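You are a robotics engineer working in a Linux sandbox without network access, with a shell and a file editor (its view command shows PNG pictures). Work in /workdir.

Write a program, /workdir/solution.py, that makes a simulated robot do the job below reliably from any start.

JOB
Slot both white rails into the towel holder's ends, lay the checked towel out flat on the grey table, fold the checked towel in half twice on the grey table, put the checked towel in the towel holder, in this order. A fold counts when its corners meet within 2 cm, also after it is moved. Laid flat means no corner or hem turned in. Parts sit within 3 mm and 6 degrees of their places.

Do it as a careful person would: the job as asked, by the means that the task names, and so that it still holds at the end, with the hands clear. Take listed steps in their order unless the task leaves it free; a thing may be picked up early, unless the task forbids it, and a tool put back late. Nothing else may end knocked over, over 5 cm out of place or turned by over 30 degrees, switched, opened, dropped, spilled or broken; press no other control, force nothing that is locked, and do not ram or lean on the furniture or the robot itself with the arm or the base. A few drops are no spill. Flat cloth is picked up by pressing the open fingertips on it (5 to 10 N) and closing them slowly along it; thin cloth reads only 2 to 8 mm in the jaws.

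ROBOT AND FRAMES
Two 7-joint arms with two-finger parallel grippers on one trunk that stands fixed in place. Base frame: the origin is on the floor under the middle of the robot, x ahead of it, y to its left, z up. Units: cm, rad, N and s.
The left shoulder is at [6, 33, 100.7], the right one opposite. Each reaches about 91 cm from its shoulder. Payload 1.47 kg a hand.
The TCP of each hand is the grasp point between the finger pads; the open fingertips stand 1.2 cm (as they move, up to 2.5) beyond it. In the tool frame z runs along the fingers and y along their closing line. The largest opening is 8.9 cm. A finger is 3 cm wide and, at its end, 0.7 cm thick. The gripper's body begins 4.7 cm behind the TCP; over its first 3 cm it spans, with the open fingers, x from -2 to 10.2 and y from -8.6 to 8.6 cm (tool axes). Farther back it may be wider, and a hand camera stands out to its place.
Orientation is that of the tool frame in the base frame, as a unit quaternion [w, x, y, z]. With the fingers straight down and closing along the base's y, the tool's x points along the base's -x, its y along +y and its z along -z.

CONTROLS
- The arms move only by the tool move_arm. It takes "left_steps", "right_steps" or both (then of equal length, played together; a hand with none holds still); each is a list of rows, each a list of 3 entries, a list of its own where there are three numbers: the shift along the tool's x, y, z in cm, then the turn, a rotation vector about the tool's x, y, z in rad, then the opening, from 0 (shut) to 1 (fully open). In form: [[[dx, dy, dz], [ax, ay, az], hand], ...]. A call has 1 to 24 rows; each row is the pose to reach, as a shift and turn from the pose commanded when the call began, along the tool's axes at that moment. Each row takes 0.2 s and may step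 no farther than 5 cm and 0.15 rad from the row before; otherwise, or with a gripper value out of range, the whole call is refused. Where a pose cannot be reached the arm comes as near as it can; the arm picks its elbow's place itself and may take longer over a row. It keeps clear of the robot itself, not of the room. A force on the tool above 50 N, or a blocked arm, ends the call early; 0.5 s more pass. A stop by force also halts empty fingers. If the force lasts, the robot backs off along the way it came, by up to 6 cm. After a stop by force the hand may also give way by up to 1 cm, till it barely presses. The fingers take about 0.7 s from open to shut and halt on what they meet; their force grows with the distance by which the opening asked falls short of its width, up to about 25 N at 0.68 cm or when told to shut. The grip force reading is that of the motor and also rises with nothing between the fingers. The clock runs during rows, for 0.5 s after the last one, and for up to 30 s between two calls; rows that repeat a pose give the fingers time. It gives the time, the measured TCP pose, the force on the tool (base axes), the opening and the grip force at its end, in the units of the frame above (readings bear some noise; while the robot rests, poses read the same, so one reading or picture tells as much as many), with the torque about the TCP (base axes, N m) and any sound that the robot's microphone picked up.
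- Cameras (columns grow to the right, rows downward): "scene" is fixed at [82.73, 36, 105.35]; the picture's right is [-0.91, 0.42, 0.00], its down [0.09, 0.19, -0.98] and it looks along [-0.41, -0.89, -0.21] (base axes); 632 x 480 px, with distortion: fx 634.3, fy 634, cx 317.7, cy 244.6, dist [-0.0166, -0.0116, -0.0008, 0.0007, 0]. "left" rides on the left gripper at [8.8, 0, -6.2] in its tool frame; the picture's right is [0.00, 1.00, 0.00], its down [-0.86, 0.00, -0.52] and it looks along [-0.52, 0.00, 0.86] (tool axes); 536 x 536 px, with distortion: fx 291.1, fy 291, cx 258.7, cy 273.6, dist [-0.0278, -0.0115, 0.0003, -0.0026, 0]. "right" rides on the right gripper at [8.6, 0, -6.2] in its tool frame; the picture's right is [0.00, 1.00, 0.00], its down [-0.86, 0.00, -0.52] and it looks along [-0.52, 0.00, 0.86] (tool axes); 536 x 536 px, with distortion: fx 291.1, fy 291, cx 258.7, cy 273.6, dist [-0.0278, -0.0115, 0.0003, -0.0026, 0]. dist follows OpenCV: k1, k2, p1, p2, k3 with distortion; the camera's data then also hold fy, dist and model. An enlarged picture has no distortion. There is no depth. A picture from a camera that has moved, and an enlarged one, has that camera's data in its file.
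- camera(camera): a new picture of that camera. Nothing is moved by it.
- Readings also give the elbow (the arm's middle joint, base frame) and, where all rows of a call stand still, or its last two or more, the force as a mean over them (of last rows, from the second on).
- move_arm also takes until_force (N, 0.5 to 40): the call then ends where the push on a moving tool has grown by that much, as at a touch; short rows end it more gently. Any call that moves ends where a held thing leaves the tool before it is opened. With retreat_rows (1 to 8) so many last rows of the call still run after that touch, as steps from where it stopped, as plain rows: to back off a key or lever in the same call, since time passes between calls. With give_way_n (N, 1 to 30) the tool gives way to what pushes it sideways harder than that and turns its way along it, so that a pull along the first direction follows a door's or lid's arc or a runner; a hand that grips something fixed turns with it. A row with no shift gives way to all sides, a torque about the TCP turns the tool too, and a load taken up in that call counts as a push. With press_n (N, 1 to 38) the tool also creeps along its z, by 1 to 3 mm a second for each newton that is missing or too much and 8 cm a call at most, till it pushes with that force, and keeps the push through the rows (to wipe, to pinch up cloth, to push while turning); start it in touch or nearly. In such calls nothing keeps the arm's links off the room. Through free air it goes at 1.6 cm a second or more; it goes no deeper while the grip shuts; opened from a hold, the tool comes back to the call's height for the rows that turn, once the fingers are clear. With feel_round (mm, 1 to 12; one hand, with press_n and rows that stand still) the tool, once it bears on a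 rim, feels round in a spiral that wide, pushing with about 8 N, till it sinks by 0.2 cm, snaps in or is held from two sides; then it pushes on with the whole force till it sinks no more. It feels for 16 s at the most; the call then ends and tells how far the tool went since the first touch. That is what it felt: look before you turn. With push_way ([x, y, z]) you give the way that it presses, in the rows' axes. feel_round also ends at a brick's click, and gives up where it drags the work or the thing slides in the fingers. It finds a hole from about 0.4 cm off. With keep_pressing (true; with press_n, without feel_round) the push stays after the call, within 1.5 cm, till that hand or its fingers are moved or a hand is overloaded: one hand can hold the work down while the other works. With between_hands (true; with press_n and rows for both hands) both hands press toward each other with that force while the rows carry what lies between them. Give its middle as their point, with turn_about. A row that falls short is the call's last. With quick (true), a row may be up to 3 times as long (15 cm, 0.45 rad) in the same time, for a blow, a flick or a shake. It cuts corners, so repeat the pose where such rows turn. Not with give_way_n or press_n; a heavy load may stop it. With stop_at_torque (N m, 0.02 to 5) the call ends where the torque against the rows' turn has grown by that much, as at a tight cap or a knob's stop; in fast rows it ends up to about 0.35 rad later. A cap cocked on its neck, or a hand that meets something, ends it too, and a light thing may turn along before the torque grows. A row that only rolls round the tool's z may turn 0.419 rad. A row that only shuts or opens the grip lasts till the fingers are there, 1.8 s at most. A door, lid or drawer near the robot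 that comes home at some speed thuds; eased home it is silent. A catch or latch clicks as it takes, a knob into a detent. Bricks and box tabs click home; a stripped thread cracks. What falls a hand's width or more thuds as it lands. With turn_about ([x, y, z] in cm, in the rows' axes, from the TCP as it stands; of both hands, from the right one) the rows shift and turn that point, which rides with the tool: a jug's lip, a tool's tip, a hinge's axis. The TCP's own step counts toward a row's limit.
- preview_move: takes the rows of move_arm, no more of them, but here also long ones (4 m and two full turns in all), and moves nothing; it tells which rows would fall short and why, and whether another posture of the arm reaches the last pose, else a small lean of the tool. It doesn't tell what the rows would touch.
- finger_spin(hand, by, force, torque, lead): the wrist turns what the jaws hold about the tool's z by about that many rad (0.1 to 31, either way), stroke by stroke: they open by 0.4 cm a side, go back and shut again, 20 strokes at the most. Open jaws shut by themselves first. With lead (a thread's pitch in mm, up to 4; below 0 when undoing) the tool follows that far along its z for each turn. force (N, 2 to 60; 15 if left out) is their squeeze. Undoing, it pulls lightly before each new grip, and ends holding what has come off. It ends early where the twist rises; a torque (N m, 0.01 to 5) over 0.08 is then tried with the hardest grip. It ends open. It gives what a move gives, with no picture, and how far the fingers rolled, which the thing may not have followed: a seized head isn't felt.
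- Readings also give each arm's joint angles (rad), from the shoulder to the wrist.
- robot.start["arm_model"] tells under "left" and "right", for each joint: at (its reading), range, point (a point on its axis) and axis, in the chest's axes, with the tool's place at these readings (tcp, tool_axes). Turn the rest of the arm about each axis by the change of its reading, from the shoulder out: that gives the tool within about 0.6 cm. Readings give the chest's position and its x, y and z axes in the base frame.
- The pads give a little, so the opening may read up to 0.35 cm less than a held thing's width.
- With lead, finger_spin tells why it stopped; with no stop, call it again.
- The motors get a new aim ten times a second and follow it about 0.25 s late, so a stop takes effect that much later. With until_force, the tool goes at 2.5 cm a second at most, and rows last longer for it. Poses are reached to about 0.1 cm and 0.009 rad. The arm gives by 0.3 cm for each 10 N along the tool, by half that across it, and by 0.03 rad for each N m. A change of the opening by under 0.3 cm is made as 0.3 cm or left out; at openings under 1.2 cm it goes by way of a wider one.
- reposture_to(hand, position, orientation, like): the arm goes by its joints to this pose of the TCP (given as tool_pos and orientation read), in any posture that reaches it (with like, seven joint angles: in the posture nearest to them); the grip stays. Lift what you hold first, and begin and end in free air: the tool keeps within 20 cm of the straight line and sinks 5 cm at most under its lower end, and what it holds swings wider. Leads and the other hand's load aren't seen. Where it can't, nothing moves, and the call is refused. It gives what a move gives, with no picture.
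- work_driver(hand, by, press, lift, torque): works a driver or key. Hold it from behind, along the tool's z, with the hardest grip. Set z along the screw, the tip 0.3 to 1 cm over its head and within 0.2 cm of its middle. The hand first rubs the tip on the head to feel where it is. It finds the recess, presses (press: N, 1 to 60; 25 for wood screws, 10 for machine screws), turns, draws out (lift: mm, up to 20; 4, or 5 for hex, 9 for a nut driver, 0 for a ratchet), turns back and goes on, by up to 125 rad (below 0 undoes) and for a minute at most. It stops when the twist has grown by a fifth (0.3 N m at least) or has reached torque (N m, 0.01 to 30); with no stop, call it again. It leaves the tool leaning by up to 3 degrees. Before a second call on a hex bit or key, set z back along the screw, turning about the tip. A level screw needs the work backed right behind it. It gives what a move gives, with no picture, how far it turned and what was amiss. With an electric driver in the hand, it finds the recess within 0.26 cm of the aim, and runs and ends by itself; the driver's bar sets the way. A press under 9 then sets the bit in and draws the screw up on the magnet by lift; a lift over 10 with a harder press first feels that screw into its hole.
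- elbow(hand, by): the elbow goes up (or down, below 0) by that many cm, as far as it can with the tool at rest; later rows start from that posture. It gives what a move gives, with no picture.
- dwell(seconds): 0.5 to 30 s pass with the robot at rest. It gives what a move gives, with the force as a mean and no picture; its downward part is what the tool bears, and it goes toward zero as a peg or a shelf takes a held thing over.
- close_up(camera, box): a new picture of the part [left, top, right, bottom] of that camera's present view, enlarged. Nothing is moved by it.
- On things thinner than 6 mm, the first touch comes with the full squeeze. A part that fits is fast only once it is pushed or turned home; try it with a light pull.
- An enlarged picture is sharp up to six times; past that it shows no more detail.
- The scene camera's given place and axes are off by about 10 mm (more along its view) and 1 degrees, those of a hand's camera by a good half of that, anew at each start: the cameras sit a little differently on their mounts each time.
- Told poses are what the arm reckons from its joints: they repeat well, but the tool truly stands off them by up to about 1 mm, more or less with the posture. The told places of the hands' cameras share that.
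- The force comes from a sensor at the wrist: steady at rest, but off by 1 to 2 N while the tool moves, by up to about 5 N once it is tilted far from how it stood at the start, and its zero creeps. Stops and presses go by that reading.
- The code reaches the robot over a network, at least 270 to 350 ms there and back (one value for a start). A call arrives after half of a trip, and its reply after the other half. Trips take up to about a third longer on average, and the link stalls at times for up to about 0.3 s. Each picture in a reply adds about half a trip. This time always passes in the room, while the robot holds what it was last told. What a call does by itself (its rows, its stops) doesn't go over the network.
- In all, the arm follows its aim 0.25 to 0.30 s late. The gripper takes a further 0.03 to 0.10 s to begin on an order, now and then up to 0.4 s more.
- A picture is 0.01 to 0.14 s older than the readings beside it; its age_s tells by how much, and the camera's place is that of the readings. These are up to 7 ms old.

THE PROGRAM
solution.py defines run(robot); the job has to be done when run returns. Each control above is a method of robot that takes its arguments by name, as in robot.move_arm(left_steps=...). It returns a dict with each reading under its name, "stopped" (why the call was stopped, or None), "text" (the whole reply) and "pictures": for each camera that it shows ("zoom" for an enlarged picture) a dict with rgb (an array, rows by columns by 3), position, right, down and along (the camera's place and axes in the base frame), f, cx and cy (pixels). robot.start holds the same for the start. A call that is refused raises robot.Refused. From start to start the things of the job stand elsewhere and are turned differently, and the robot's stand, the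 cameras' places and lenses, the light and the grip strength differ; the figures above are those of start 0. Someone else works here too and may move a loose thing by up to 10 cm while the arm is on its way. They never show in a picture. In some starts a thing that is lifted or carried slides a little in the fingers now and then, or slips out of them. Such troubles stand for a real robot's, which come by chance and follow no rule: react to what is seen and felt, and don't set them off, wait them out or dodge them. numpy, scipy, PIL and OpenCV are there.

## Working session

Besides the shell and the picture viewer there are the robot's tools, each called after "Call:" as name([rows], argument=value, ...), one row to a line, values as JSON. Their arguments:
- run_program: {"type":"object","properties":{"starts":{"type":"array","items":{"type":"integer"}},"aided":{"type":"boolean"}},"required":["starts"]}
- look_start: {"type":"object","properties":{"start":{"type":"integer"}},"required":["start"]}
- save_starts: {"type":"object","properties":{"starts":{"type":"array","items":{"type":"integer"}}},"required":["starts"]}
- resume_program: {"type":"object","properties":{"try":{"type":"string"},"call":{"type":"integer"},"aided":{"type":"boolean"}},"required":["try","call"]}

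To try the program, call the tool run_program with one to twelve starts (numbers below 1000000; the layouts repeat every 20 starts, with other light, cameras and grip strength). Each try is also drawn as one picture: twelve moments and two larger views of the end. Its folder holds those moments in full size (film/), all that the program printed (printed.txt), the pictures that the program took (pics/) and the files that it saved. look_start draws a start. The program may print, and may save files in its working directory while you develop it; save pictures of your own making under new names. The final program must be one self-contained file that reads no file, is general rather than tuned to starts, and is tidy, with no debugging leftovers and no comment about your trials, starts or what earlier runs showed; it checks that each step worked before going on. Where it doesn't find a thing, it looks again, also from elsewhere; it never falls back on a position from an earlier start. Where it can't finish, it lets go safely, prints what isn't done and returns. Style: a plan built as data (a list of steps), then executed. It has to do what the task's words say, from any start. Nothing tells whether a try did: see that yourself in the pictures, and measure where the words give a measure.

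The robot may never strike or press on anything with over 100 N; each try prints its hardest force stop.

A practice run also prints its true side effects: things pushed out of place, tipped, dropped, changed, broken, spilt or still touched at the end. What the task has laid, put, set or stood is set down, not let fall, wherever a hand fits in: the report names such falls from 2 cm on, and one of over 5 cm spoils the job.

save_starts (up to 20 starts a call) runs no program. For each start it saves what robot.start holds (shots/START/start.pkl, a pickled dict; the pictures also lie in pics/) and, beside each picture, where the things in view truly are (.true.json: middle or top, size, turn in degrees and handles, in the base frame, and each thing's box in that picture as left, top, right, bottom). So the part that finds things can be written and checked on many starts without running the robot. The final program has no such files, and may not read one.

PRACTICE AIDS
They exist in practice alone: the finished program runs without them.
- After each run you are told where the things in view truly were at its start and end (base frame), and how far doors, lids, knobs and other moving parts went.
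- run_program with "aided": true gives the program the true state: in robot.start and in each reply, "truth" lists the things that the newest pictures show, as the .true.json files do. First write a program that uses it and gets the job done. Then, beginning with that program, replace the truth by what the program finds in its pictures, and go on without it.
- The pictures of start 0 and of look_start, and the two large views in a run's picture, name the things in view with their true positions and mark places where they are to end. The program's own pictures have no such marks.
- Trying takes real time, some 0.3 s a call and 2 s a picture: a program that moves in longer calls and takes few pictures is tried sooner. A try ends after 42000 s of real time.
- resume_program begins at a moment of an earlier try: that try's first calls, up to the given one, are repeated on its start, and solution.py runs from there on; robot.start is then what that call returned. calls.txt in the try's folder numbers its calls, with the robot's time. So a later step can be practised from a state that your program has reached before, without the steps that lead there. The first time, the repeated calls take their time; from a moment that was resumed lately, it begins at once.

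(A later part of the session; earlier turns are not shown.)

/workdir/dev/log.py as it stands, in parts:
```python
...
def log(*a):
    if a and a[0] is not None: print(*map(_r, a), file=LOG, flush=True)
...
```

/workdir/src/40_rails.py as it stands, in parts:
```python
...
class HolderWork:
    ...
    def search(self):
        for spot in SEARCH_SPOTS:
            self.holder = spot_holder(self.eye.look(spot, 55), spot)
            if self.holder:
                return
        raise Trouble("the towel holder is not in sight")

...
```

```bash
cd /workdir; cat > dev/r6.py <<'E'
# fold-2 hem pinches: where the true middles of T and L lie against the fingertips
import glob,re,sys,math,numpy as np
np.set_printoptions(precision=2,suppress=True,linewidth=200,sign=' ',floatmode='fixed')
def tr(t):
    C=np.array(eval(re.search(r'TRUTH (\[\[.*?\]\])',t).group(1))); m=[float(x) for x in re.search(r'\]\] \[(.*?)\]',t).group(1).split()]
    return C+[*m,0]
def nums(s): return [float(x) for x in re.findall(r'-?\d+\.?\d*(?:e-?\d+)?',s)]
for d in sorted(sum([glob.glob(f'/workdir/runs/{a}*') for a in sys.argv[1:]],[])):
    L=open(d+'/log.txt').read().splitlines(); step=''; half=None; flat=None
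    for i,l in enumerate(L):
        if l.startswith('STEP'): step=l
        if l.startswith('flat?') and 'TRUTH' in L[i-1]: flat=tr(L[i-1]); q=np.array(nums(l)[-8:]).reshape(4,2)
        if l.startswith('crease') and 'pinch its middle' in step: c1=math.radians(float(l.split(']')[1].split()[0]))
        if l.startswith('folded') and 'first fold' in step and 'TRUTH' in L[i+1]: half=tr(L[i+1])
        if l.startswith('crease') and 'new middle' in step: c2=math.radians(float(l.split(']')[1].split()[0])); cc=np.array(nums(l)[:2])
        if l.startswith("pinch [['left") and 'new middle' in step and half is not None and flat is not None:
            v=nums(l); p=np.array(v[:2])
            a=np.array([math.cos(c1),math.sin(c1)]); b=np.array([-a[1],a[0]])
            top=(flat-flat.mean(0))[:,:2]@a>0
            def shear(c):
                c=c[:,:2]-c[:,:2].mean(0); g=lambda s,t: c[np.argmax(c@(s*a+t*b))]
                return np.linalg.norm(g(1,1)-g(-1,-1))-np.linalg.norm(g(1,-1)-g(-1,1))
            n=np.array([math.cos(c2),math.sin(c2)]); w=np.array([-n[1],n[0]])
            T,Lo=half[top,:2]-p,half[~top,:2]-p
            res=next((max(nums(x.split('pairs')[1])) for k,x in enumerate(L[i:],i) if 'pairs' in x and L[k-1].startswith('folded')),None)
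            print(d[-12:],'w %.2f'%v[3],res,'mid T %5.2f L %5.2f'%((T@n).mean(),(Lo@n).mean()),'s',np.sort(T@n)-np.sort(Lo@n),'inset T %5.2f L %5.2f'%((T@w).mean(),(Lo@w).mean()),'z %.2f F %4.1f'%(v[2]-74,v[4]),'hand %5.2f'%((p-cc)@n),'shear %5.2f seen %5.2f'%(shear(flat),shear(q)),np.flatnonzero(top))
E
python3 dev/r6.py 091 094; R=runs/094_start; for s in 313 320 322 314 312 316; do ls runs/094_start$s/pics/*zoom.png | head -6 | sed 's#.*/##' | tr '\n' ' '; echo; done
```

```text
091_start300 w 0.45 1.5 mid T  0.13 L -0.38 s [ 0.40  0.63] inset T  1.76 L  1.72 z 0.57 F -0.2 hand -0.04 shear -0.55 seen -0.61 [ 0  1]
091_start301 w 0.56 1.1 mid T  0.18 L -0.16 s [ 0.09  0.58] inset T  1.82 L  1.71 z 0.42 F  0.6 hand -0.05 shear -0.25 seen -0.58 [ 0  1]
091_start302 w 1.12 32.9 mid T -0.11 L -1.21 s [ 0.16  2.03] inset T  1.97 L  1.27 z 0.53 F -0.2 hand  0.08 shear -1.42 seen -0.83 [ 0  1]
091_start302 w 1.24 32.9 mid T  0.01 L -1.09 s [ 0.16  2.03] inset T  2.00 L  1.30 z 0.58 F  0.0 hand -0.04 shear -1.42 seen -0.83 [ 0  1]
091_start302 w 1.08 32.9 mid T -0.02 L -1.12 s [ 0.16  2.03] inset T  2.07 L  1.38 z 0.59 F  0.1 hand -0.01 shear -1.42 seen -0.83 [ 0  1]
091_start302 w 0.36 4.5 mid T  0.48 L -1.05 s [ 1.34  1.71] inset T  1.75 L  0.80 z 0.58 F  0.4 hand -0.01 shear -1.42 seen -0.83 [ 0  1]
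091_start303 w 0.48 1.4 mid T  0.48 L  0.22 s [ 0.12  0.39] inset T  1.74 L  1.74 z 0.47 F -0.2 hand -0.13 shear -0.10 seen -0.32 [ 0  1]
091_start304 w 0.47 None mid T -0.38 L  0.89 s [-1.99 -0.55] inset T  1.42 L  0.67 z 0.53 F  1.3 hand  0.08 shear  1.63 seen  0.69 [ 2  3]
091_start306 w 0.61 0.9 mid T  0.05 L -0.24 s [ 0.26  0.31] inset T  1.78 L  1.74 z 0.42 F -0.2 hand  0.02 shear -0.18 seen -0.41 [ 0  1]
091_start307 w 0.61 1.1 mid T -0.12 L  0.17 s [-0.22 -0.36] inset T  1.49 L  1.52 z 0.37 F  0.0 hand -0.01 shear  0.36 seen  0.36 [ 2  3]
091_start308 w 0.41 2.1 mid T -0.13 L  1.16 s [-2.29 -0.29] inset T  1.51 L  0.82 z 0.62 F  2.9 hand -0.07 shear  0.48 seen  0.13 [ 0  1]
091_start309 w 0.41 None mid T  0.19 L -0.09 s [ 0.25  0.30] inset T  1.74 L  1.61 z 0.55 F  0.7 hand -0.04 shear -0.71 seen -0.56 [ 0  1]
091_start311 w 0.56 1.5 mid T -0.02 L -0.41 s [ 0.22  0.56] inset T  1.57 L  1.54 z 0.62 F -0.6 hand  0.01 shear -1.06 seen -0.71 [ 0  1]
094_start312 w 0.49 1.6 mid T -0.08 L -0.59 s [ 0.35  0.67] inset T  1.88 L  1.98 z 0.60 F  1.0 hand  0.03 shear -0.75 seen -0.72 [ 0  1]
094_start312 w 0.63 3.0 mid T -0.27 L -0.35 s [ 0.18 -0.00] inset T  1.70 L  1.86 z 0.40 F -1.2 hand -0.00 shear  0.77 seen  0.62 [ 2  3]
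094_start313 w 0.24 3.3 mid T  0.09 L -0.50 s [ 0.59  0.59] inset T  1.29 L  1.47 z 0.50 F  0.0 hand -0.09 shear -0.88 seen -0.99 [ 0  1]
094_start313 w 0.38 3.3 mid T -0.06 L -0.65 s [ 0.59  0.59] inset T  1.26 L  1.44 z 0.40 F  0.2 hand  0.06 shear -0.88 seen -0.99 [ 0  1]
094_start314 w 0.38 1.5 mid T -0.11 L -0.70 s [ 0.50  0.70] inset T  1.43 L  1.50 z 0.69 F  2.2 hand  0.05 shear -0.67 seen -0.85 [ 0  1]
094_start315 w 0.56 1.4 mid T -0.01 L -0.09 s [ 0.06  0.10] inset T  1.52 L  1.58 z 0.40 F  0.0 hand  0.02 shear  0.04 seen -0.03 [ 0  1]
094_start316 w 0.60 1.1 mid T  0.33 L -0.13 s [ 0.58  0.35] inset T  1.40 L  1.61 z 0.46 F  0.3 hand  0.00 shear -0.13 seen -0.33 [ 0  1]
094_start317 w 0.57 1.3 mid T  0.13 L -0.16 s [ 0.36  0.23] inset T  1.59 L  1.78 z 0.47 F  0.4 hand  0.05 shear -0.46 seen -0.16 [ 0  1]
094_start318 w 0.38 4.6 mid T -0.01 L -2.16 s [ 0.38  3.92] inset T  1.51 L -0.02 z 0.65 F  3.5 hand  0.11 shear -1.37 seen -0.76 [ 0  1]
094_start319 w 0.48 1.5 mid T -0.02 L -0.69 s [ 0.48  0.84] inset T  1.82 L  1.93 z 0.78 F  3.7 hand  0.14 shear -1.16 seen -1.45 [ 0  1]
094_start320 w 0.28 2.8 mid T -0.16 L -0.77 s [ 0.49  0.72] inset T  1.82 L  1.82 z 0.47 F  0.4 hand -0.04 shear -0.65 seen -1.01 [ 0  1]
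094_start320 w 0.44 2.8 mid T -0.17 L -0.78 s [ 0.49  0.72] inset T  1.85 L  1.84 z 0.53 F  1.2 hand -0.03 shear -0.65 seen -1.01 [ 0  1]
094_start321 w 0.64 1.6 mid T  0.16 L  0.32 s [-0.22 -0.09] inset T  1.95 L  1.94 z 0.37 F -0.3 hand  0.06 shear  0.44 seen  0.01 [ 2  3]
094_start322 w 0.29 6.0 mid T -0.25 L -1.36 s [ 0.28  1.95] inset T  1.66 L  0.90 z 0.74 F  2.0 hand  0.17 shear -1.04 seen -0.67 [ 0  1]
094_start322 w 0.47 6.0 mid T -0.12 L -1.24 s [ 0.28  1.95] inset T  1.76 L  1.00 z 0.66 F  1.8 hand  0.04 shear -1.04 seen -0.67 [ 0  1]
094_start323 w 0.52 1.4 mid T  0.16 L  0.01 s [ 0.00  0.31] inset T  1.54 L  1.50 z 0.74 F  0.4 hand  0.04 shear -0.58 seen -0.32 [ 0  1]
218_zoom.png 221_zoom.png 226_zoom.png 230_zoom.png 237_zoom.png 241_zoom.png 
220_zoom.png 223_zoom.png 228_zoom.png 232_zoom.png 239_zoom.png 242_zoom.png 
244_zoom.png 247_zoom.png 252_zoom.png 255_zoom.png 263_zoom.png 266_zoom.png 
265_zoom.png 268_zoom.png 273_zoom.png 276_zoom.png 309_zoom.png 311_zoom.png 
226_zoom.png 229_zoom.png 234_zoom.png 238_zoom.png 270_zoom.png 272_zoom.png 
217_zoom.png 220_zoom.png 225_zoom.png 229_zoom.png 262_zoom.png 265_zoom.png 
```

```bash
cd /workdir; cat dev/u12.py | head -40; python3 dev/u12.py 084 091 094; for s in 318 322; do echo == $s; awk '/STEP take it by a hem/{f=1} /STEP pinch its new/{f=0} f' runs/094_start$s/log.txt | grep "STEP\|TRUTH\|flick\|flat?\|relay\|smooth\|hover\|laid" | cut -c1-190; done
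```

```text
"""near own-1/3 corner before fold 1 against the result"""
import glob,re,sys,numpy as np
for d in sorted(glob.glob('/workdir/runs/0[5-9]*')+glob.glob('/workdir/runs/1*')):
    try: L=open(d+'/log.txt').read().splitlines()
    except: continue
    def C(l): return np.array(eval(re.search(r'\[\[.*?\]\]',l).group(0)))
    last=None; seq=None
    for l in L:
        if 'TRUTH' in l and '[[' in l:
            try: last=C(l)
            except Exception: continue
            if seq is not None: seq.append(last)
        if l.startswith('STEP'):
            if 'pinch its middle' in l: seq=[last]
            elif seq is not None and not ('fold it in half' in l and 'again' not in l) and 'first fold' not in l:
                if len(seq)>=5 and seq[0] is not None:
                    f=seq[0]; k=1 if f[1,0]<f[3,0] else 3; o=4-k
                    def dd(c,i,j): return np.linalg.norm(c[i]-c[j])
                    hem={1:0,3:2}; side={1:2,3:0}
                    print(d[14:],'near',k,'z %.1f'%f[k,2],'hem',' '.join('%.1f'%dd(c,k,hem[k]) for c in seq),'| far z %.1f'%f[o,2],' '.join('%.1f'%dd(c,o,hem[o]) for c in seq),'| result %.1f %.1f'%(dd(seq[-1],k,side[k]),dd(seq[-1],o,side[o])))
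                seq=None
050_start120 near 3 z 0.1 hem 33.4 33.5 33.2 33.3 33.6 | far z 0.2 31.4 33.0 32.5 32.8 33.3 | result 0.6 1.1
050_start123 near 3 z 0.1 hem 33.4 33.4 33.0 33.0 33.4 | far z 0.1 31.0 33.1 32.6 32.8 33.4 | result 0.6 0.8
050_start125 near 3 z 0.1 hem 33.7 33.6 33.3 33.4 33.5 | far z 0.1 31.1 32.9 32.6 32.8 33.1 | result 0.2 0.6
050_start130 near 3 z 0.1 hem 33.8 33.7 33.2 33.3 33.7 | far z 0.1 31.8 33.4 33.1 33.2 33.6 | result 0.7 0.9
050_start131 near 3 z 0.1 hem 33.7 33.6 33.3 33.4 33.8 | far z 0.3 30.9 33.1 32.5 32.8 33.3 | result 0.6 1.0
050_start133 near 3 z 0.1 hem 33.6 33.4 33.3 33.2 33.4 | far z 0.1 31.7 33.3 32.9 33.1 33.5 | result 0.9 0.5
050_start139 near 1 z 0.7 hem 33.1 33.3 32.3 32.4 33.7 | far z 0.3 31.5 33.3 32.9 33.1 33.5 | result 0.9 1.4
053_start141 near 1 z 0.5 hem 33.3 33.5 32.7 32.6 33.5 | far z 0.6 31.4 33.0 32.6 32.7 33.2 | result 0.9 1.4
053_start142 near 1 z 2.3 hem 32.2 32.2 31.3 31.6 31.6 | far z 0.1 31.8 33.2 32.7 33.0 33.3 | result 3.3 0.9
053_start144 near 3 z 0.7 hem 33.5 33.6 33.1 33.3 33.5 | far z 0.1 30.0 31.5 32.0 31.8 32.6 | result 0.5 1.2
053_start146 near 3 z 0.1 hem 33.2 33.4 32.9 32.9 33.3 | far z 0.1 31.2 33.1 32.4 32.4 33.3 | result 0.8 0.6
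053_start148 near 1 z 0.8 hem 33.1 33.1 31.6 31.9 31.9 | far z 0.2 30.9 32.7 32.4 32.4 33.2 | result 2.7 0.8
053_start158 near 3 z 0.1 hem 33.3 33.6 32.7 33.1 33.3 | far z 0.1 31.4 33.1 32.2 32.7 33.3 | result 0.6 0.6
059_start200 near 3 z 0.1 hem 33.3 33.4 33.1 33.1 33.3 33.3 | far z 0.1 32.5 33.7 33.5 33.5 33.8 33.8 | result 0.6 0.5
059_start202 near 3 z 0.3 hem 33.3 33.4 33.2 33.0 33.3 33.3 | far z 0.1 32.7 33.3 33.2 32.8 33.3 33.3 | result 0.4 0.5
059_start206 near 3 z 0.1 hem 32.9 33.1 32.6 32.6 33.0 33.0 | far z 0.1 32.5 33.1 33.0 33.0 33.1 33.1 | result 1.0 1.0
059_start211 near 3 z 0.1 hem 33.5 33.6 33.6 33.2 33.4 33.4 | far z 0.2 33.5 33.7 33.5 32.7 33.7 33.7 | result 0.9 0.3
059_start214 near 3 z 0.1 hem 32.9 33.2 33.1 32.7 33.3 33.3 | far z 0.1 32.9 33.3 33.2 32.8 33.3 33.3 | result 1.0 0.8
078_start221 near 3 z 0.2 hem 33.4 33.4 33.3 33.0 33.3 33.4 33.4 | far z 0.1 32.8 33.4 33.2 33.0 33.3 33.6 33.6 | result 0.7 0.4
078_start227 near 3 z 0.1 hem 33.1 33.3 33.0 32.7 33.1 33.3 33.3 | far z 0.1 32.3 33.6 33.5 33.1 33.4 33.7 33.7 | result 0.6 0.2
078_start228 near 3 z 0.7 hem 33.2 33.5 32.9 32.8 32.9 33.4 33.4 | far z 0.1 33.1 33.7 33.4 33.3 33.3 33.8 33.8 | result 0.5 0.2
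078_start230 near 3 z 0.7 hem 33.1 33.2 33.2 32.7 32.9 33.5 33.5 | far z 0.1 32.8 33.1 32.7 32.4 32.6 33.3 33.3 | result 2.6 4.4
078_start231 near 3 z 0.3 hem 33.1 33.1 33.0 31.8 33.2 33.3 33.3 | far z 0.1 32.7 33.6 33.4 31.4 33.3 33.6 33.6 | result 0.8 0.5
078_start235 near 1 z 0.8 hem 33.0 33.0 32.7 32.5 33.2 33.4 33.4 | far z 0.5 32.6 33.3 33.2 33.1 33.0 33.4 33.4 | result 0.2 1.0
081_start242 near 3 z 0.1 hem 33.3 33.4 33.1 33.2 33.3 33.4 | far z 0.1 33.2 33.5 33.3 33.5 33.5 33.5 | result 0.3 0.2
081_start243 near 3 z 0.1 hem 33.0 33.2 33.1 33.1 33.3 33.3 | far z 0.1 33.3 33.5 33.4 33.4 33.7 33.7 | result 0.8 0.5
081_start244 near 3 z 0.1 hem 33.4 33.6 33.4 33.5 33.6 33.6 | far z 0.1 33.4 33.6 33.4 33.5 33.8 33.8 | result 0.5 0.2
081_start245 near 3 z 0.2 hem 33.6 33.7 33.5 33.6 33.7 33.7 | far z 0.1 33.2 33.4 33.2 33.3 33.3 33.3 | result 0.7 0.3
081_start247 near 3 z 0.7 hem 33.2 33.3 33.0 33.3 33.4 33.4 | far z 0.6 33.1 33.4 33.4 33.5 33.6 33.6 | result 0.7 0.9
081_start250 near 3 z 0.1 hem 33.1 33.3 33.2 33.2 33.4 33.4 | far z 0.1 33.4 33.6 33.4 33.5 33.7 33.7 | result 0.9 0.6
081_start253 near 3 z 0.1 hem 33.1 33.4 33.2 33.4 33.4 | far z 0.1 33.7 33.8 33.6 33.7 33.8 | result 0.6 0.3
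082_start260 near 3 z 0.1 hem 33.2 33.5 33.0 33.3 33.4 33.4 | far z 0.1 33.2 33.4 33.4 33.4 33.6 33.6 | result 0.7 0.5
082_start262 near 3 z 0.1 hem 33.0 33.3 33.0 33.2 33.3 33.3 | far z 0.3 33.1 33.3 33.3 33.3 33.4 33.4 | result 0.5 0.6
082_start265 near 1 z 0.1 hem 33.3 33.4 33.2 33.5 33.6 33.6 | far z 0.7 32.8 33.3 33.3 33.2 33.5 33.5 | result 0.5 1.1
082_start266 near 3 z 0.1 hem 32.9 33.2 32.9 33.1 33.2 33.2 | far z 0.1 33.1 33.5 33.3 33.0 33.4 33.4 | result 0.5 0.2
082_start267 near 3 z 0.1 hem 33.0 33.3 33.3 33.1 33.3 33.3 | far z 0.1 33.2 33.6 33.2 33.5 33.6 33.6 | result 1.0 0.7
082_start272 near 1 z 0.1 hem 32.9 33.0 32.9 32.8 33.0 33.0 | far z 0.2 32.8 33.4 33.0 33.2 33.4 33.4 | result 0.6 0.4
082_start273 near 1 z 1.5 hem 32.4 32.4 32.9 33.2 33.3 33.3 | far z 0.1 33.3 33.8 33.8 33.7 33.7 33.7 | result 0.6 0.2
084_start280 near 3 z 0.3 hem 33.4 33.5 33.4 33.6 33.5 33.5 | far z 0.1 32.7 33.0 33.0 32.9 33.2 33.2 | result 1.1 1.2
084_start282 near 1 z 1.1 hem 33.0 33.0 33.0 32.2 32.2 32.2 | far z 0.2 32.7 33.2 33.0 33.0 33.2 33.2 | result 2.2 0.9
084_start283 near 3 z 0.1 hem 33.2 33.4 32.8 33.2 33.2 33.2 | far z 0.1 33.2 33.7 33.4 33.8 33.7 33.7 | result 0.7 0.5
084_start285 near 3 z 0.1 hem 33.2 33.3 33.0 33.1 33.2 33.2 | far z 0.1 33.0 33.6 33.2 33.5 33.6 33.6 | result 1.0 0.5
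084_start286 near 3 z 1.3 hem 32.9 33.1 33.0 31.8 32.1 32.1 | far z 0.3 32.6 33.1 33.1 32.8 33.1 33.1 | result 2.7 1.3
084_start287 near 3 z 0.1 hem 33.3 33.4 33.1 33.3 33.4 33.4 | far z 0.5 32.8 33.2 33.0 33.1 33.3 33.3 | result 0.4 0.6
084_start288 near 3 z 0.1 hem 33.0 33.5 33.0 33.4 33.5 33.5 | far z 0.1 33.2 33.6 33.4 33.3 33.5 33.5 | result 1.1 1.1
084_start290 near 3 z 0.5 hem 33.5 33.4 33.3 33.5 33.4 33.4 | far z 0.1 33.0 33.5 33.0 33.4 33.4 33.5 | result 0.9 0.2
084_start294 near 1 z 1.2 hem 32.9 32.8 32.6 32.1 32.2 32.2 | far z 0.1 32.4 32.9 32.8 32.7 33.1 33.1 | result 2.7 1.2
084_start297 near 3 z 0.1 hem 33.2 33.3 32.9 33.2 33.2 33.2 | far z 0.1 32.7 33.2 33.0 33.0 33.3 33.3 | result 0.7 0.6
091_start300 near 3 z 0.2 hem 33.3 33.3 33.1 33.3 33.4 33.4 | far z 0.1 33.3 33.7 33.6 33.5 33.6 33.6 | result 0.9 0.4
091_start301 near 3 z 0.2 hem 33.2 33.3 33.2 33.2 33.2 33.2 | far z 0.3 32.8 33.5 33.3 33.4 33.7 33.7 | result 0.7 0.4
091_start302 near 3 z 1.2 hem 32.5 32.7 32.2 31.7 31.9 31.9 | far z 0.1 33.1 33.5 33.3 33.4 33.7 33.7 | result 2.5 0.2
091_start303 near 3 z 0.5 hem 33.2 33.3 32.8 33.3 33.3 33.3 | far z 0.5 33.2 33.6 33.5 33.3 33.6 33.6 | result 0.4 0.7
091_start304 near 1 z 1.6 hem 32.8 32.7 32.6 31.8 32.1 32.1 | far z 0.5 33.0 33.2 33.2 33.4 33.5 33.5 | result 2.6 0.7
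091_start306 near 3 z 0.4 hem 33.3 33.4 33.2 33.3 33.4 33.4 | far z 0.4 32.8 33.3 33.2 33.4 33.4 33.4 | result 0.4 0.6
091_start307 near 1 z 0.7 hem 33.5 33.6 33.3 33.5 33.6 33.7 | far z 0.1 33.5 33.5 33.5 33.5 33.6 33.6 | result 0.3 0.5
091_start308 near 3 z 0.7 hem 32.7 33.0 32.2 31.3 31.4 31.4 | far z 1.2 32.8 33.1 32.9 33.0 33.4 33.4 | result 2.8 1.3
091_start309 near 3 z 0.1 hem 33.3 33.3 32.9 33.1 33.3 33.3 | far z 0.1 32.9 33.2 32.9 33.2 33.3 33.3 | result 0.3 0.3
091_start311 near 3 z 1.0 hem 33.0 33.1 33.0 33.4 33.3 33.3 | far z 0.1 33.4 33.7 33.7 33.5 33.7 33.7 | result 0.9 0.3
094_start312 near 3 z 0.3 hem 33.0 33.1 32.9 32.8 33.0 33.0 | far z 0.1 33.0 33.2 33.2 33.1 33.3 33.3 | result 0.9 0.4
094_start312 near 1 z 0.1 hem 33.7 33.7 33.4 33.4 33.6 33.6 | far z 0.8 32.9 33.3 33.0 33.2 33.4 33.4 | result 0.2 0.8
094_start313 near 3 z 0.4 hem 33.2 33.5 33.1 33.1 33.4 33.5 | far z 0.1 32.9 33.4 33.2 33.4 33.5 33.5 | result 0.8 0.7
094_start314 near 3 z 0.1 hem 33.2 33.6 33.1 33.3 33.4 33.4 | far z 0.1 33.2 33.5 33.4 33.5 33.6 33.6 | result 0.8 0.5
094_start315 near 3 z 0.1 hem 33.4 33.6 33.2 33.3 33.5 33.5 | far z 0.1 33.1 33.5 33.3 33.3 33.5 33.5 | result 0.3 0.2
094_start316 near 3 z 0.3 hem 33.3 33.4 33.3 33.2 33.4 33.4 | far z 0.1 32.7 33.1 32.9 32.9 33.2 33.2 | result 0.7 0.6
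094_start317 near 3 z 1.2 hem 33.3 33.4 33.2 33.5 33.7 33.7 | far z 0.3 32.8 33.4 33.2 33.3 33.5 33.5 | result 0.5 0.5
094_start318 near 3 z 1.7 hem 32.8 33.0 32.3 30.1 30.1 30.1 | far z 0.4 32.9 33.4 33.2 33.3 33.5 33.5 | result 5.1 0.6
094_start319 near 3 z 0.2 hem 32.9 33.1 32.7 32.8 33.1 33.0 | far z 0.1 33.1 33.4 33.1 33.3 33.5 33.4 | result 0.9 0.5
094_start320 near 3 z 0.1 hem 33.2 33.4 32.9 33.3 33.3 33.3 | far z 0.1 32.7 33.4 33.3 33.3 33.6 33.6 | result 0.7 0.5
094_start321 near 1 z 1.5 hem 32.9 33.0 32.9 33.2 33.4 33.4 | far z 0.1 33.0 33.3 33.2 33.4 33.5 33.5 | result 0.8 0.1
094_start322 near 3 z 1.3 hem 33.0 33.1 33.0 32.0 32.1 32.1 | far z 0.1 33.3 33.7 33.7 33.7 33.7 33.7 | result 2.5 0.4
094_start323 near 3 z 0.8 hem 33.0 33.3 32.2 33.2 33.2 33.2 | far z 0.1 33.1 33.4 33.1 33.4 33.5 33.5 | result 0.3 0.2
== 318
STEP take it by a hem 191.2
   TRUTH [[0.6, -26.0, 33.8], [0.3, -8.5, 16.0], [-3.1, 28.8, 35.7], [2.2, 5.5, 17.3]] [58.3  -9.35] 0.2 112.5 pairs [35.6 42.3 25.  30.2 55.  14.2]
   TRUTH [[0.2, -26.2, 29.9], [1.3, -8.6, 12.1], [-3.5, 28.7, 31.7], [1.8, 6.0, 12.5]] [66.65 -8.62] 0.18 108.4 pairs [36.6 42.4 25.1 30.2 55.1 14.6]
   TRUTH [[-6.5, -16.9, 1.2], [5.9, -9.4, 0.7], [-5.5, 22.1, 9.6], [6.2, 4.2, 0.1]] [38.05 -6.6 ] 0.27 86.4 pairs [24.7 34.7 14.5 23.4 39.9 13.6]
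STEP lay it down by that hem 252.1
   TRUTH [[1.2, -14.3, 3.7], [1.2, 16.2, 7.2], [-3.2, 13.2, 47.2], [0.8, -15.2, 47.2]] [76.25 -6.03] 0.07 124.2 pairs [43.5 40.4 30.7 28.7 51.7 50.9]
STEP lay the towel flat 276.3
   TRUTH [[17.0, -15.6, 0.9], [12.2, 17.3, 0.6], [-14.9, 13.8, 0.3], [-14.2, -15.6, 0.2]] [50.05 -8.53] 0.74 76.8 pairs [31.2 27.4 33.2 29.4 43.4 42.2]
flat? [33.55 32.48 36.85 32.96] 0.9 [0.22, 0.46, 0.65, 0.09] [ 62.83   8.55  29.5    4.73  30.78 -27.72  67.45 -24.08]
relay [65.15 -7.56] 0.13 {'left': 1.7, 'right': 1.7} -11.23
   TRUTH [[21.5, -13.4, 0.6], [19.8, 16.4, 0.1], [-24.3, 14.1, 0.1], [-17.1, -17.1, 2.3]] [ 50.17 -10.8 ] 0.89 76.7 pairs [38.8 44.2 29.9 32.1 53.4 49.9]
   TRUTH [[22.8, -14.2, 0.6], [20.5, 18.2, 1.1], [-25.3, 13.6, 0.1], [-18.1, -17.6, 2.3]] [ 51.15 -10.25] 0.94 76.3 pairs [41.  46.1 32.5 32.1 55.4 52.7]
flat? [46.84 33.52 43.97 31.88] 1.11 [0.94, 0.79, 0.99, 1.04] [ 72.42   8.98  25.87   3.82  31.74 -29.19  75.24 -22.78]
smooth 3.23 4.28
   TRUTH [[24.5, -14.5, 0.6], [21.5, 18.1, 0.5], [-25.7, 14.0, 0.1], [-20.4, -17.5, 2.3]] [54.98 -9.38] 0.99 76.3 pairs [45.  47.4 32.7 32.  57.7 55. ]
flat? [47.42 33.37 47.14 32.71] 1.0 [0.3, 0.43, 1.0, 0.44] [ 76.71   8.86  29.47   4.7   33.2  -28.46  80.1  -23.68]
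smooth 0.06 -0.74
   TRUTH [[24.6, -14.7, 0.5], [21.5, 18.1, 0.4], [-25.7, 14.0, 0.1], [-20.6, -17.5, 2.3]] [57.85 -9.03] 1.0 76.3 pairs [45.3 47.4 32.9 32.  57.9 55.2]
flat? [47.38 33.33 47.19 32.76] 1.13 [0.26, 0.4, 1.13, 0.21] [ 79.55   9.1   32.33   5.16  35.92 -27.98  82.9  -23.49]
flick right [ 35.92 -27.98] 4.75 [ 38.97 -24.26  74.73] [ 0.   -0.01]
   TRUTH [[24.9, -14.4, 0.5], [21.8, 18.4, 0.4], [-25.4, 14.2, 0.1], [-21.3, -18.2, 1.7]] [57.6  -9.25] 1.0 75.7 pairs [46.4 47.4 32.9 32.7 57.9 56.5]
flat? [47.37 33.34 47.27 32.79] 0.41 [0.26, 0.41, 0.28, 0.24] [ 79.57   9.12  32.37   5.14  35.85 -28.02  82.9  -23.51]
STEP press its near corners down 428.4
flick right [32.37  5.14] 3.31 [35.06  3.08 74.69] [ 0.01 -0.  ]
flick right [ 35.85 -28.02] 3.07 [ 37.83 -25.7   74.72] [ 0.01 -0.  ]
   TRUTH [[24.9, -14.4, 0.5], [21.8, 18.4, 0.4], [-25.4, 14.3, 0.1], [-21.3, -18.2, 1.7]] [57.6  -9.28] 1.0 75.7 pairs [46.4 47.4 32.9 32.8 57.9 56.6]
flat? [47.4  33.38 47.26 32.78] 0.44 [0.21, 0.44, 0.25, 0.2] [ 79.57   9.11  32.33   5.18  35.84 -28.02  82.89 -23.5 ]
STEP pinch its middle 455.6
   TRUTH [[23.1, -14.8, 0.5], [19.7, 18.4, 0.4], [-23.5, 14.6, 0.1], [-19.4, -18.1, 1.7]] [57.88 -9.38] 0.92 75.8 pairs [42.6 43.4 33.4 33.  55.1 53.5]
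STEP fold it in half 475.0
   TRUTH [[3.2, -16.8, 4.3], [-0.5, 16.2, 3.9], [-2.5, 16.4, 3.8], [-0.2, -15.8, 4.8]] [57.2  -9.25] 0.06 101.6 pairs [ 3.6  2.  33.2 32.3 33.8 31.9]
hover [[0.71, 0.38, 0.23, 2.15, -0.97, 0.88, 0.71], [-2.06, -0.61, 2.18, 2.2, 1.76, 0.64, -0.25]]
   TRUTH [[11.1, -13.8, 0.7], [-8.4, 13.2, 0.6], [-8.8, 13.4, 0.1], [6.1, -12.7, 0.4]] [64.5  -0.27] 0.41 78.9 pairs [ 5.1  0.7 33.3 30.1 33.7 29.7]
laid [[0.9, 0.49, 0.33, 2.05, -0.89, 1.03, 0.89], [-2.02, -0.4, 2.04, 2.54, 1.85, 0.64, -0.61]]
   TRUTH [[11.1, -14.0, 0.7], [-8.6, 13.1, 0.6], [-8.7, 13.5, 0.1], [6.2, -12.7, 0.4]] [58.4  -4.72] 0.51 76.6 pairs [ 5.1  0.6 33.5 30.1 33.9 29.7]
STEP see that the first fold meets 507.2
   TRUTH [[11.1, -14.0, 0.7], [-8.6, 13.1, 0.6], [-8.7, 13.5, 0.1], [6.2, -12.7, 0.4]] [58.4  -4.72] 0.52 74.8 pairs [ 5.1  0.6 33.5 30.1 33.9 29.7]
== 322
STEP take it by a hem 184.6
   TRUTH [[-4.8, -28.1, 36.0], [-2.2, -7.0, 10.7], [3.9, 27.2, 35.7], [3.0, 8.0, 13.3]] [ 57.28 -10.08] 0.16 112.6 pairs [43.4 42.8 33.  29.5 56.  16.1]
   TRUTH [[-5.2, -28.2, 32.0], [-1.1, -7.2, 6.9], [3.4, 27.3, 32.0], [2.9, 8.1, 10.0]] [ 65.8 -11.2] 0.15 108.9 pairs [43.2 42.9 33.  29.2 56.2 16.1]
   TRUTH [[-13.5, -12.8, 1.3], [8.1, -11.9, 0.2], [-3.5, 21.8, 9.8], [9.0, 3.0, 0.1]] [41.65 -3.95] 0.4 86.6 pairs [27.5 36.9 21.8 24.6 37.  14.8]
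   TRUTH [[-13.8, -12.8, 1.1], [8.3, -11.8, 0.2], [-4.0, 21.6, 9.8], [9.4, 3.0, 0.1]] [41.98 -3.75] 0.4 86.6 pairs [28.1 36.9 22.1 24.8 36.7 14.9]
STEP lay it down by that hem 265.1
   TRUTH [[-4.8, -16.8, 7.7], [3.2, 15.2, 6.2], [2.1, 16.5, 47.0], [-0.6, -14.8, 46.1]] [ 69.08 -12.98] 0.08 124.2 pairs [38.7 40.8 33.  31.4 52.  50.1]
STEP lay the towel flat 288.5
   TRUTH [[6.3, -19.5, 0.9], [13.3, 12.9, 0.2], [-6.7, 19.1, 0.1], [-12.9, -12.5, 1.3]] [ 46.4 -10.4] 0.64 76.0 pairs [20.4 20.9 33.2 32.2 40.7 36.5]
flat? [34.34 29.54 32.74 30.42] 1.21 [1.1, 0.53, 0.54, 0.14] [ 30.59   9.87  24.62 -23.95  53.5  -30.17  59.96   1.93]
relay [ 56.81 -13.95] -0.19 {'left': 1.7, 'right': 1.7} -11.71
   TRUTH [[17.3, -21.5, 0.1], [23.5, 10.0, 0.1], [-17.1, 21.8, 0.1], [-23.7, -10.2, 1.4]] [46.9  -7.15] 0.91 77.1 pairs [42.5 42.3 32.  32.7 55.2 51.4]
   TRUTH [[18.9, -21.7, 0.1], [24.2, 10.4, 0.2], [-18.2, 21.7, 0.1], [-24.8, -10.3, 1.4]] [48.05 -7.07] 0.94 76.8 pairs [45.2 44.  32.6 32.7 57.1 53.3]
flat? [43.01 33.66 46.05 33.11] 1.08 [0.44, 0.39, 1.08, 0.4] [ 71.55   3.77  29.89  14.5   22.08 -18.24  66.86 -29.01]
   TRUTH [[16.5, -21.6, 0.3], [23.9, 10.8, 0.2], [-16.9, 21.4, 0.1], [-23.3, -10.5, 1.4]] [46.55 -6.85] 0.9 76.7 pairs [41.3 42.2 33.2 32.7 54.5 51.8]
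flat? [42.3  33.58 42.56 33.16] 0.9 [0.29, 0.43, 0.9, 0.38] [ 70.58   3.73  29.72  14.66  22.12 -18.06  63.34 -28.63]
smooth 4.9 10.73
   TRUTH [[19.1, -21.8, 0.3], [26.4, 10.7, 0.1], [-19.7, 21.5, 0.1], [-25.8, -10.4, 1.4]] [54.3 -9. ] 1.0 75.4 pairs [46.3 47.3 33.3 32.5 58.1 56.3]
flat? [47.31 33.36 47.41 33.22] 0.88 [0.15, 0.27, 0.88, 0.25] [ 80.72   1.59  34.65  12.36  27.46 -20.22  73.65 -30.88]
flick left [ 27.46 -20.22] 4.26 [ 31.09 -17.94  74.72] [-0. -0.]
   TRUTH [[19.2, -21.7, 0.3], [26.6, 10.8, 0.1], [-19.6, 21.6, 0.1], [-26.3, -10.6, 1.3]] [54.15 -9.07] 1.0 75.3 pairs [46.8 47.3 33.3 32.9 58.1 57. ]
flat? [47.32 33.33 47.39 33.24] 0.43 [0.16, 0.27, 0.43, 0.24] [ 80.76   1.56  34.68  12.36  27.48 -20.19  73.65 -30.9 ]
STEP press its near corners down 442.7
flick right [34.68 12.36] 3.05 [36.29  9.81 74.75] [0. 0.]
flick left [ 27.48 -20.19] 3.37 [ 30.42 -18.39  74.72] [0. 0.]
   TRUTH [[19.2, -21.7, 0.3], [26.6, 10.8, 0.1], [-19.6, 21.6, 0.1], [-26.3, -10.7, 1.3]] [54.15 -9.1 ] 1.0 75.3 pairs [46.8 47.3 33.3 33.  58.1 57. ]
flat? [47.27 33.37 47.41 33.2 ] 0.42 [0.15, 0.29, 0.42, 0.21] [ 80.68   1.54  34.66  12.34  27.43 -20.24  73.62 -30.9 ]
STEP pinch its middle 486.5
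   TRUTH [[17.2, -21.6, 0.4], [24.7, 11.3, 0.2], [-17.5, 21.4, 0.1], [-24.3, -11.0, 1.3]] [54.35 -9.18] 0.93 75.8 pairs [42.9 43.4 33.7 33.1 55.3 53.8]
STEP fold it in half 501.9
   TRUTH [[-2.5, -17.2, 4.1], [4.3, 15.8, 3.8], [3.2, 16.6, 3.8], [-4.9, -15.4, 4.6]] [53.72 -9.15] 0.06 101.7 pairs [ 3.   1.4 33.7 33.  34.3 32.5]
hover [[0.58, 0.45, 0.5, 2.07, -0.83, 1.16, 1.0], [-0.75, 0.82, 0.93, 2.13, -0.66, 0.16, 1.14]]
   TRUTH [[14.9, -9.2, 0.3], [-13.1, 9.6, 0.3], [-13.7, 9.3, 0.1], [12.0, -9.8, 0.1]] [58.53  7.05] 0.41 78.8 pairs [ 2.9  0.7 33.8 32.  34.1 31.7]
laid [[0.83, 0.72, 0.53, 1.74, -0.79, 1.36, 1.13], [-1.21, 0.82, 1.03, 2.41, -0.75, 0.14, 0.94]]
   TRUTH [[14.7, -9.4, 0.4], [-13.3, 9.4, 0.4], [-13.5, 9.6, 0.1], [12.2, -9.6, 0.1]] [54.33  0.95] 0.51 76.5 pairs [ 2.5  0.4 33.8 32.  34.  31.8]
STEP see that the first fold meets 536.8
   TRUTH [[14.7, -9.4, 0.4], [-13.3, 9.4, 0.4], [-13.5, 9.6, 0.1], [12.2, -9.6, 0.1]] [54.33  0.95] 0.52 74.7 pairs [ 2.5  0.4 33.8 32.  34.  31.8]
STEP take it by a hem 862.0
   TRUTH [[-4.2, -28.3, 33.7], [-3.0, -9.9, 16.1], [6.1, 28.4, 37.1], [1.1, 9.9, 14.6]] [57.8  -9.38] 0.18 113.1 pairs [43.  44.6 25.5 29.6 57.7 20.3]
   TRUTH [[-4.3, -28.3, 29.6], [-3.2, -9.9, 12.1], [6.0, 28.3, 33.1], [1.6, 9.9, 10.5]] [34.12 -6.  ] 0.18 109.1 pairs [43.1 44.6 25.4 29.5 57.6 20.4]
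   TRUTH [[4.5, -21.9, 0.1], [-7.0, -10.3, 0.1], [8.4, 23.2, 13.2], [-5.9, 8.9, 1.5]] [62.1  -7.32] 0.34 89.1 pairs [32.5 39.1 16.3 23.4 47.1 19.3]
   TRUTH [[3.9, -22.8, 0.1], [-6.8, -10.2, 0.1], [9.0, 23.7, 12.5], [-6.0, 9.2, 1.5]] [62.05 -5.92] 0.35 88.5 pairs [33.5 39.4 16.5 23.6 48.4 19.5]
STEP lay it down by that hem 934.3
   TRUTH [[-2.3, -5.0, 6.5], [0.4, -0.9, 14.6], [3.3, 16.9, 48.7], [-1.4, -11.0, 49.8]] [ 68.9 -13.4] 0.11 124.5 pairs [43.7 38.6  9.5 28.3 47.9 36.7]
STEP lay the towel flat 958.7
   TRUTH [[10.1, -9.1, 0.1], [5.0, -0.6, 0.3], [-7.1, 18.0, 0.1], [-8.2, -8.2, 2.0]] [ 42.55 -10.25] 0.39 79.0 pairs [18.4 22.1 10.  26.3 32.1 15.4]
flat? [23.12 27.85 30.82 18.5 ] 3.15 [0.08, 3.15, 1.5, 0.05] [ 53.47  -0.77  31.47   6.31  21.92 -19.85  52.73 -19.25]
STEP take the towel by a corner 983.0
STEP take the opposite corner 1010.1
   TRUTH [[9.4, 9.2, 26.8], [6.2, 9.5, 0.1], [-16.8, -17.5, 0.8], [1.1, -1.2, 0.1]] [50.67  1.6 ] 0.31 103.6 pairs [29.8 35.5 26.9 24.2 45.6 11.9]
   TRUTH [[9.4, 9.8, 26.8], [6.0, 8.9, 0.1], [-16.8, -18.2, 0.2], [1.2, -0.5, 0.1]] [50.65  1.1 ] 0.32 103.6 pairs [29.8 35.4 26.9 25.2 46.7 10.6]
STEP take it by a hem 1071.9
   TRUTH [[4.9, 26.8, 36.1], [-1.6, 10.4, 12.3], [-2.8, -28.6, 35.9], [-0.6, -8.5, 14.4]] [57.28 -9.95] 0.17 112.7 pairs [41.9 45.6 29.7 29.5 56.  19. ]
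   TRUTH [[4.4, 26.8, 32.0], [-1.1, 10.4, 8.0], [-3.3, -28.6, 32.0], [0.1, -8.8, 10.3]] [34.02 -6.65] 0.17 108.6 pairs [41.9 45.8 29.6 29.6 55.9 19.4]
   TRUTH [[10.0, 20.9, 12.1], [-9.3, 8.9, 1.2], [4.0, -20.2, 0.2], [-4.8, -9.7, 0.1]] [58.68 -7.52] 0.39 88.6 pairs [36.  32.  25.2 13.7 43.2 19.2]
STEP lay it down by that hem 1136.5
   TRUTH [[4.3, 14.7, 47.2], [-2.1, -14.8, 44.9], [-2.7, -15.8, 5.9], [0.6, 15.8, 7.5]] [ 67.62 -12.42] 0.09 124.0 pairs [39.9 39.  30.3 31.8 51.8 48.4]
```

```bash
cd /workdir; cat dev/t12.py; for s in 313 320; do echo == $s; awk '/STEP see that it lies/{f=1} f' runs/094_start$s/log.txt | grep -v "^spot\|moved" | cut -c1-170 | head -60; done
```

```text
from t11 import *
import sys
ims=[]
for r in sys.argv[1:]:
    r,_,sel=r.partition(':')
    fs=sorted(glob.glob(f'/workdir/runs/{r}/dump_*_cloth.pkl'))
    if sel: fs=[fs[int(k)] for k in sel.split(',')]
    for f in fs:
        v,near=undump(f)
        try: im=draw(S.Cloth(v,near,0),27)[::-1,::-1].copy()
        except Exception as e: print(f,e); continue
        cv2.putText(im,r[4:]+' '+os.path.basename(f)[5:7],(4,16),0,.55,(0,0,255),1); ims.append(im)
mont(ims,'/workdir/tmp/m.png',6,320)
== 313
STEP see that it lies folded in the holder 651.3
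cloth [ 47.24 -61.1 ] 419.81 [0.3, 0.4, 0.4, 1.2]
folded [23.49 16.02 23.93 19.03] 0.99 [24.17, 18.85] [ 39.62 -48.15  37.48 -71.54  53.21 -74.57  58.4  -51.22]
   TRUTH [[-0.7, 0.4, 1.8], [-1.3, 1.0, 0.9], [1.0, -0.4, 0.9], [1.0, -1.0, 1.0]] [ 57.1  -51.25] 0.26 78.2 pairs [2.3 2.7 1.3 0.7 2.  3.1]
TROUBLE Trouble("the towel's corners do not meet")
STEP see that it lies folded in the holder 660.0
cloth [ 47.24 -61.09] 419.03 [0.4, 0.4, 0.4, 1.3]
folded [23.49 16.03 23.77 19.06] 1.0 [24.14, 18.87] [ 39.63 -48.11  37.49 -71.51  53.24 -74.52  58.42 -51.32]
   TRUTH [[-0.7, 0.4, 1.8], [-1.3, 1.0, 0.9], [1.0, -0.4, 0.9], [1.0, -1.0, 1.0]] [ 57.1  -51.25] 0.26 78.2 pairs [2.3 2.7 1.3 0.7 2.  3.1]
TROUBLE Trouble("the towel's corners do not meet")
STEP take the towel by a corner 669.0
cloth [ 47.24 -60.9 ] 445.88 [0.4, 0.4, 0.4, 1.5]
pinch [['right', array([ 42.53, -68.55,  75.35]), 0.84, 7.1, array([ 0.  , -0.01])]]
cloth [ 63.21 -22.95] 253.58 [0.9, 1.7, 2.0, 2.2]
grip left 1.0 [ 54.63 -19.31] 1.92 0.95
pinch [['left', array([ 54.93, -19.52,  74.57]), 0.63, 8.5, array([ 0.01, -0.02])]]
hem near False [-0.99  0.16]
STEP take the opposite corner 750.6
SHORT 760.4 2 18 0.74 ['left hand out of reach, approached as far as the arm can: row 9 (row 9: the arm is stretched; short by 0.8 cm and 0.0 rad)'] [[0.68, 0.59, 0.25, 0
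SHORT 764.6 5 15 1.02 ['left hand out of reach, approached as far as the arm can: row 12 (row 12: the arm is stretched; short by 0.9 cm and 0.0 rad)'] [[0.66, 0.6, 0.34, 
   TRUTH [[-1.3, -0.1, 19.2], [1.6, 1.4, 24.9], [2.6, 0.7, 20.3], [-2.9, -2.0, 19.1]] [41.6 -1.7] 0.09 104.0 pairs [2.5 4.8 6.6 6.2 4.1 8.1]
tail [42.83  0.49] 4.52 5.73
TROUBLE Trouble('the towel does not hang from a corner')
REPOSTURE left 818.9 [ 28.05  37.98 107.8 ] [0.55, -1.01, -0.41, 2.39, -0.35, 1.71, 0.27]
   -> 821.6 [ 28.01  38.06 108.03] [-0.2, -0.87, -0.01, 2.4, -0.01, 1.61, -0.21]
STEP take the towel by a corner 821.6
cloth [ 66.6  -20.11] 281.69 [2.1, 2.4, 2.5, 3.3]
grip left 1.03 [ 59.73 -17.62] 2.2 0.79
pinch [['left', array([ 60.01, -17.72,  74.81]), 1.19, 6.9, array([ 0.06, -0.09])]]
cloth [ 65.81 -20.29] 297.96 [0.9, 1.3, 1.9, 2.3]
grip left 1.96 [ 64.78 -11.86] 2.31 2.42
pinch [['left', array([ 64.92, -12.02,  74.36]), 0.59, 6.5, array([ 0.07, -0.07])]]
hem near False None
STEP take the opposite corner 884.2
   TRUTH [[-0.6, -9.8, 0.3], [1.1, 8.0, 12.6], [2.3, 7.1, 12.9], [-2.9, -5.3, 0.1]] [47.27 -7.4 ] 0.11 103.5 pairs [ 5.1  1.5 21.7 18.6 21.3 18.7]
tail [ 46.64 -17.73] 1.07 15.4
TROUBLE Trouble('the towel does not hang from a corner')
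STEP take the towel by a corner 948.9
cloth [ 62.02 -25.89] 227.99 [1.0, 2.0, 2.9, 2.9]
grip left 1.04 [ 52.67 -21.98] 2.62 2.38
pinch [['left', array([ 52.73, -22.14,  74.42]), 0.73, 7.3, array([ 0.02, -0.02])]]
cloth [ 61.08 -25.81] 234.65 [0.7, 2.2, 2.6, 3.0]
grip left 2.78 [ 54.15 -21.26] 1.09 0.9
pinch [['left', array([ 54.31, -21.47,  74.56]), 0.88, 7.8, array([ 0.04, -0.04])]]
cloth [ 62.2  -25.46] 226.83 [0.7, 2.4, 3.8, 4.0]
grip left 7.04 [ 53.38 -23.25] 2.61 2.31
pinch [['left', array([ 53.49, -23.39,  74.48]), 0.66, 6.3, array([ 0.08, -0.05])]]
hem near False None
STEP take the opposite corner 1048.7
   TRUTH [[3.0, 6.0, 8.5], [-3.1, -10.5, 0.1], [-1.5, -2.7, 0.1], [1.5, 7.2, 14.2]] [44.85 -3.6 ] 0.11 103.7 pairs [ 6.   8.  19.5 17.5 12.9 23.1]
tail [ 42.31 -15.85] 2.0 14.55
TROUBLE Trouble('the towel does not hang from a corner')
STEP take the towel by a corner 1110.9
cloth [ 61.29 -23.32] 306.41 [0.8, 1.5, 1.9, 2.1]
grip left 2.63 [ 56.45 -31.81] 5.16 2.35
pinch [['left', array([ 56.79, -32.55,  74.81]), 0.32, 7.4, array([ 0.21, -0.43])]]
hem near False None
STEP take the opposite corner 1138.1
   TRUTH [[1.1, 9.2, 12.4], [3.5, 6.4, 24.1], [-4.8, -5.2, 0.4], [0.0, -10.5, 0.2]] [45.25 -8.65] 0.25 104.7 pairs [23.2 27.7 12.3  7.1 19.7 29.5]
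tail [ 49.3  -24.82] 1.48 22.49
== 320
STEP see that it lies folded in the holder 665.9
cloth [ 51.97 -52.39] 428.5 [0.3, 0.3, 1.3, 1.4]
folded [23.67 16.71 23.8  18.89] 0.84 [24.29, 19.47] [ 63.75 -43.19  40.08 -43.81  39.74 -60.52  63.49 -62.08]
   TRUTH [[0.5, 1.0, 1.9], [0.5, 1.1, 0.9], [-0.7, -1.3, 0.9], [-0.4, -0.6, 1.9]] [ 63.17 -60.65] 0.27 77.9 pairs [1.8 2.7 1.  1.3 2.8 2.2]
TROUBLE Trouble("the towel's corners do not meet")
STEP see that it lies folded in the holder 672.9
cloth [ 51.92 -52.42] 428.28 [0.2, 0.4, 1.2, 1.3]
folded [23.49 16.7  24.02 18.89] 0.92 [24.29, 19.08] [ 63.53 -43.21  40.05 -43.81  39.65 -60.51  63.62 -62.09]
   TRUTH [[0.5, 1.0, 1.9], [0.5, 1.1, 0.9], [-0.7, -1.3, 0.9], [-0.4, -0.6, 1.9]] [ 63.17 -60.65] 0.27 77.9 pairs [1.8 2.7 1.  1.3 2.8 2.2]
TROUBLE Trouble("the towel's corners do not meet")
STEP take the towel by a corner 683.0
cloth [ 52.09 -52.42] 456.54 [0.3, 0.3, 1.2, 1.6]
pinch [['right', array([ 43.67, -53.67,  75.15]), 0.8, 7.1, array([0.01, 0.  ])]]
cloth [74.95 -8.61] 206.19 [1.1, 1.8, 1.9, 2.4]
grip left 1.26 [67.85 -5.9 ] 1.82 0.76
pinch [['left', array([68.08, -6.09, 74.85]), 0.76, 7.3, array([ 0.03, -0.1 ])]]
cloth [74.52 -7.95] 224.09 [0.6, 1.5, 1.9, 2.0]
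grip left 2.11 [65.44 -6.14] 3.32 2.31
pinch [['left', array([65.63, -6.22, 74.41]), 0.64, 7.8, array([ 0.01, -0.01])]]
hem near True [0.02 1.  ]
STEP take the opposite corner 797.9
   TRUTH [[3.9, 4.9, 16.6], [-3.3, -2.3, 17.5], [-2.1, -2.3, 15.1], [1.6, -0.3, 15.1]] [59.02  9.3 ] 0.1 106.4 pairs [ 5.9  2.7 10.2  4.2  9.5  5.8]
TROUBLE Trouble('the towel is not in sight')
STEP take the towel by a corner 858.7
cloth [79.86 -9.76] 205.06 [1.7, 1.9, 4.3, 4.6]
grip left 1.53 [ 74.05 -12.64] 3.19 1.14
pinch [['left', array([ 75.11, -12.83,  74.86]), 0.52, 6.6, array([0.6 , 0.03])]]
hem near False None
STEP take the opposite corner 883.0
   TRUTH [[2.2, -1.0, 9.7], [0.3, 4.8, 21.6], [-2.2, -1.2, 8.6], [-0.5, -2.4, 9.4]] [59.15  7.35] 0.08 103.8 pairs [ 3.1 14.5 13.4  2.2  4.5 14.2]
TROUBLE Trouble('the towel is not in sight')
STEP take the towel by a corner 946.8
cloth [78.84 -7.86] 219.68 [1.8, 2.0, 2.2, 2.7]
grip left 1.09 [73.27 -1.21] 2.1 0.88
pinch [['left', array([73.54, -1.51, 74.56]), 1.44, 8.8, array([ 0.1 , -0.17])]]
cloth [78.6 -8.1] 214.82 [1.4, 2.9, 3.3, 4.1]
grip left 2.49 [72.4  -3.45] 3.37 2.18
pinch [['left', array([72.69, -3.48, 74.66]), 0.84, 7.4, array([0.23, 0.05])]]
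cloth [78.7  -7.86] 216.72 [1.2, 2.3, 3.3]
grip left 6.91 [ 79.87 -14.51] 5.0 2.14
TROUBLE Trouble("the towel's corner cannot be pinched")
STEP take the towel by a corner 1045.8
cloth [78.94 -9.3 ] 213.33 [1.2, 1.8, 2.8, 3.8]
grip left 1.04 [74.08 -1.97] 2.23 1.12
pinch [['left', array([74.38, -2.23, 74.55]), 1.24, 7.0, array([ 0.14, -0.19])]]
cloth [78.81 -9.2 ] 212.64 [1.3, 1.7, 2.7, 3.0]
grip left 3.29 [72.72 -4.83] 3.22 2.02
pinch [['left', array([73.06, -4.94, 74.65]), 0.32, 7.1, array([0.27, 0.01])]]
hem near False None
STEP take the opposite corner 1101.0
SHORT 1111.2 2 18 1.06 ['left hand out of reach, approached as far as the arm can: row 15 (row 15: the arm is stretched; short by 0.9 cm and 0.0 rad)'] [[0.35, 0.56, 0.38
   TRUTH [[4.7, 3.8, 16.6], [2.1, 11.3, 12.4], [-7.2, -4.4, 0.1], [0.4, -10.8, 0.8]] [54.8   1.77] 0.16 103.3 pairs [21.9 22.   9.  10.  21.9 25. ]
tail [46.83 -7.81] 1.02 21.64
TROUBLE Trouble('the towel does not hang from a corner')
```

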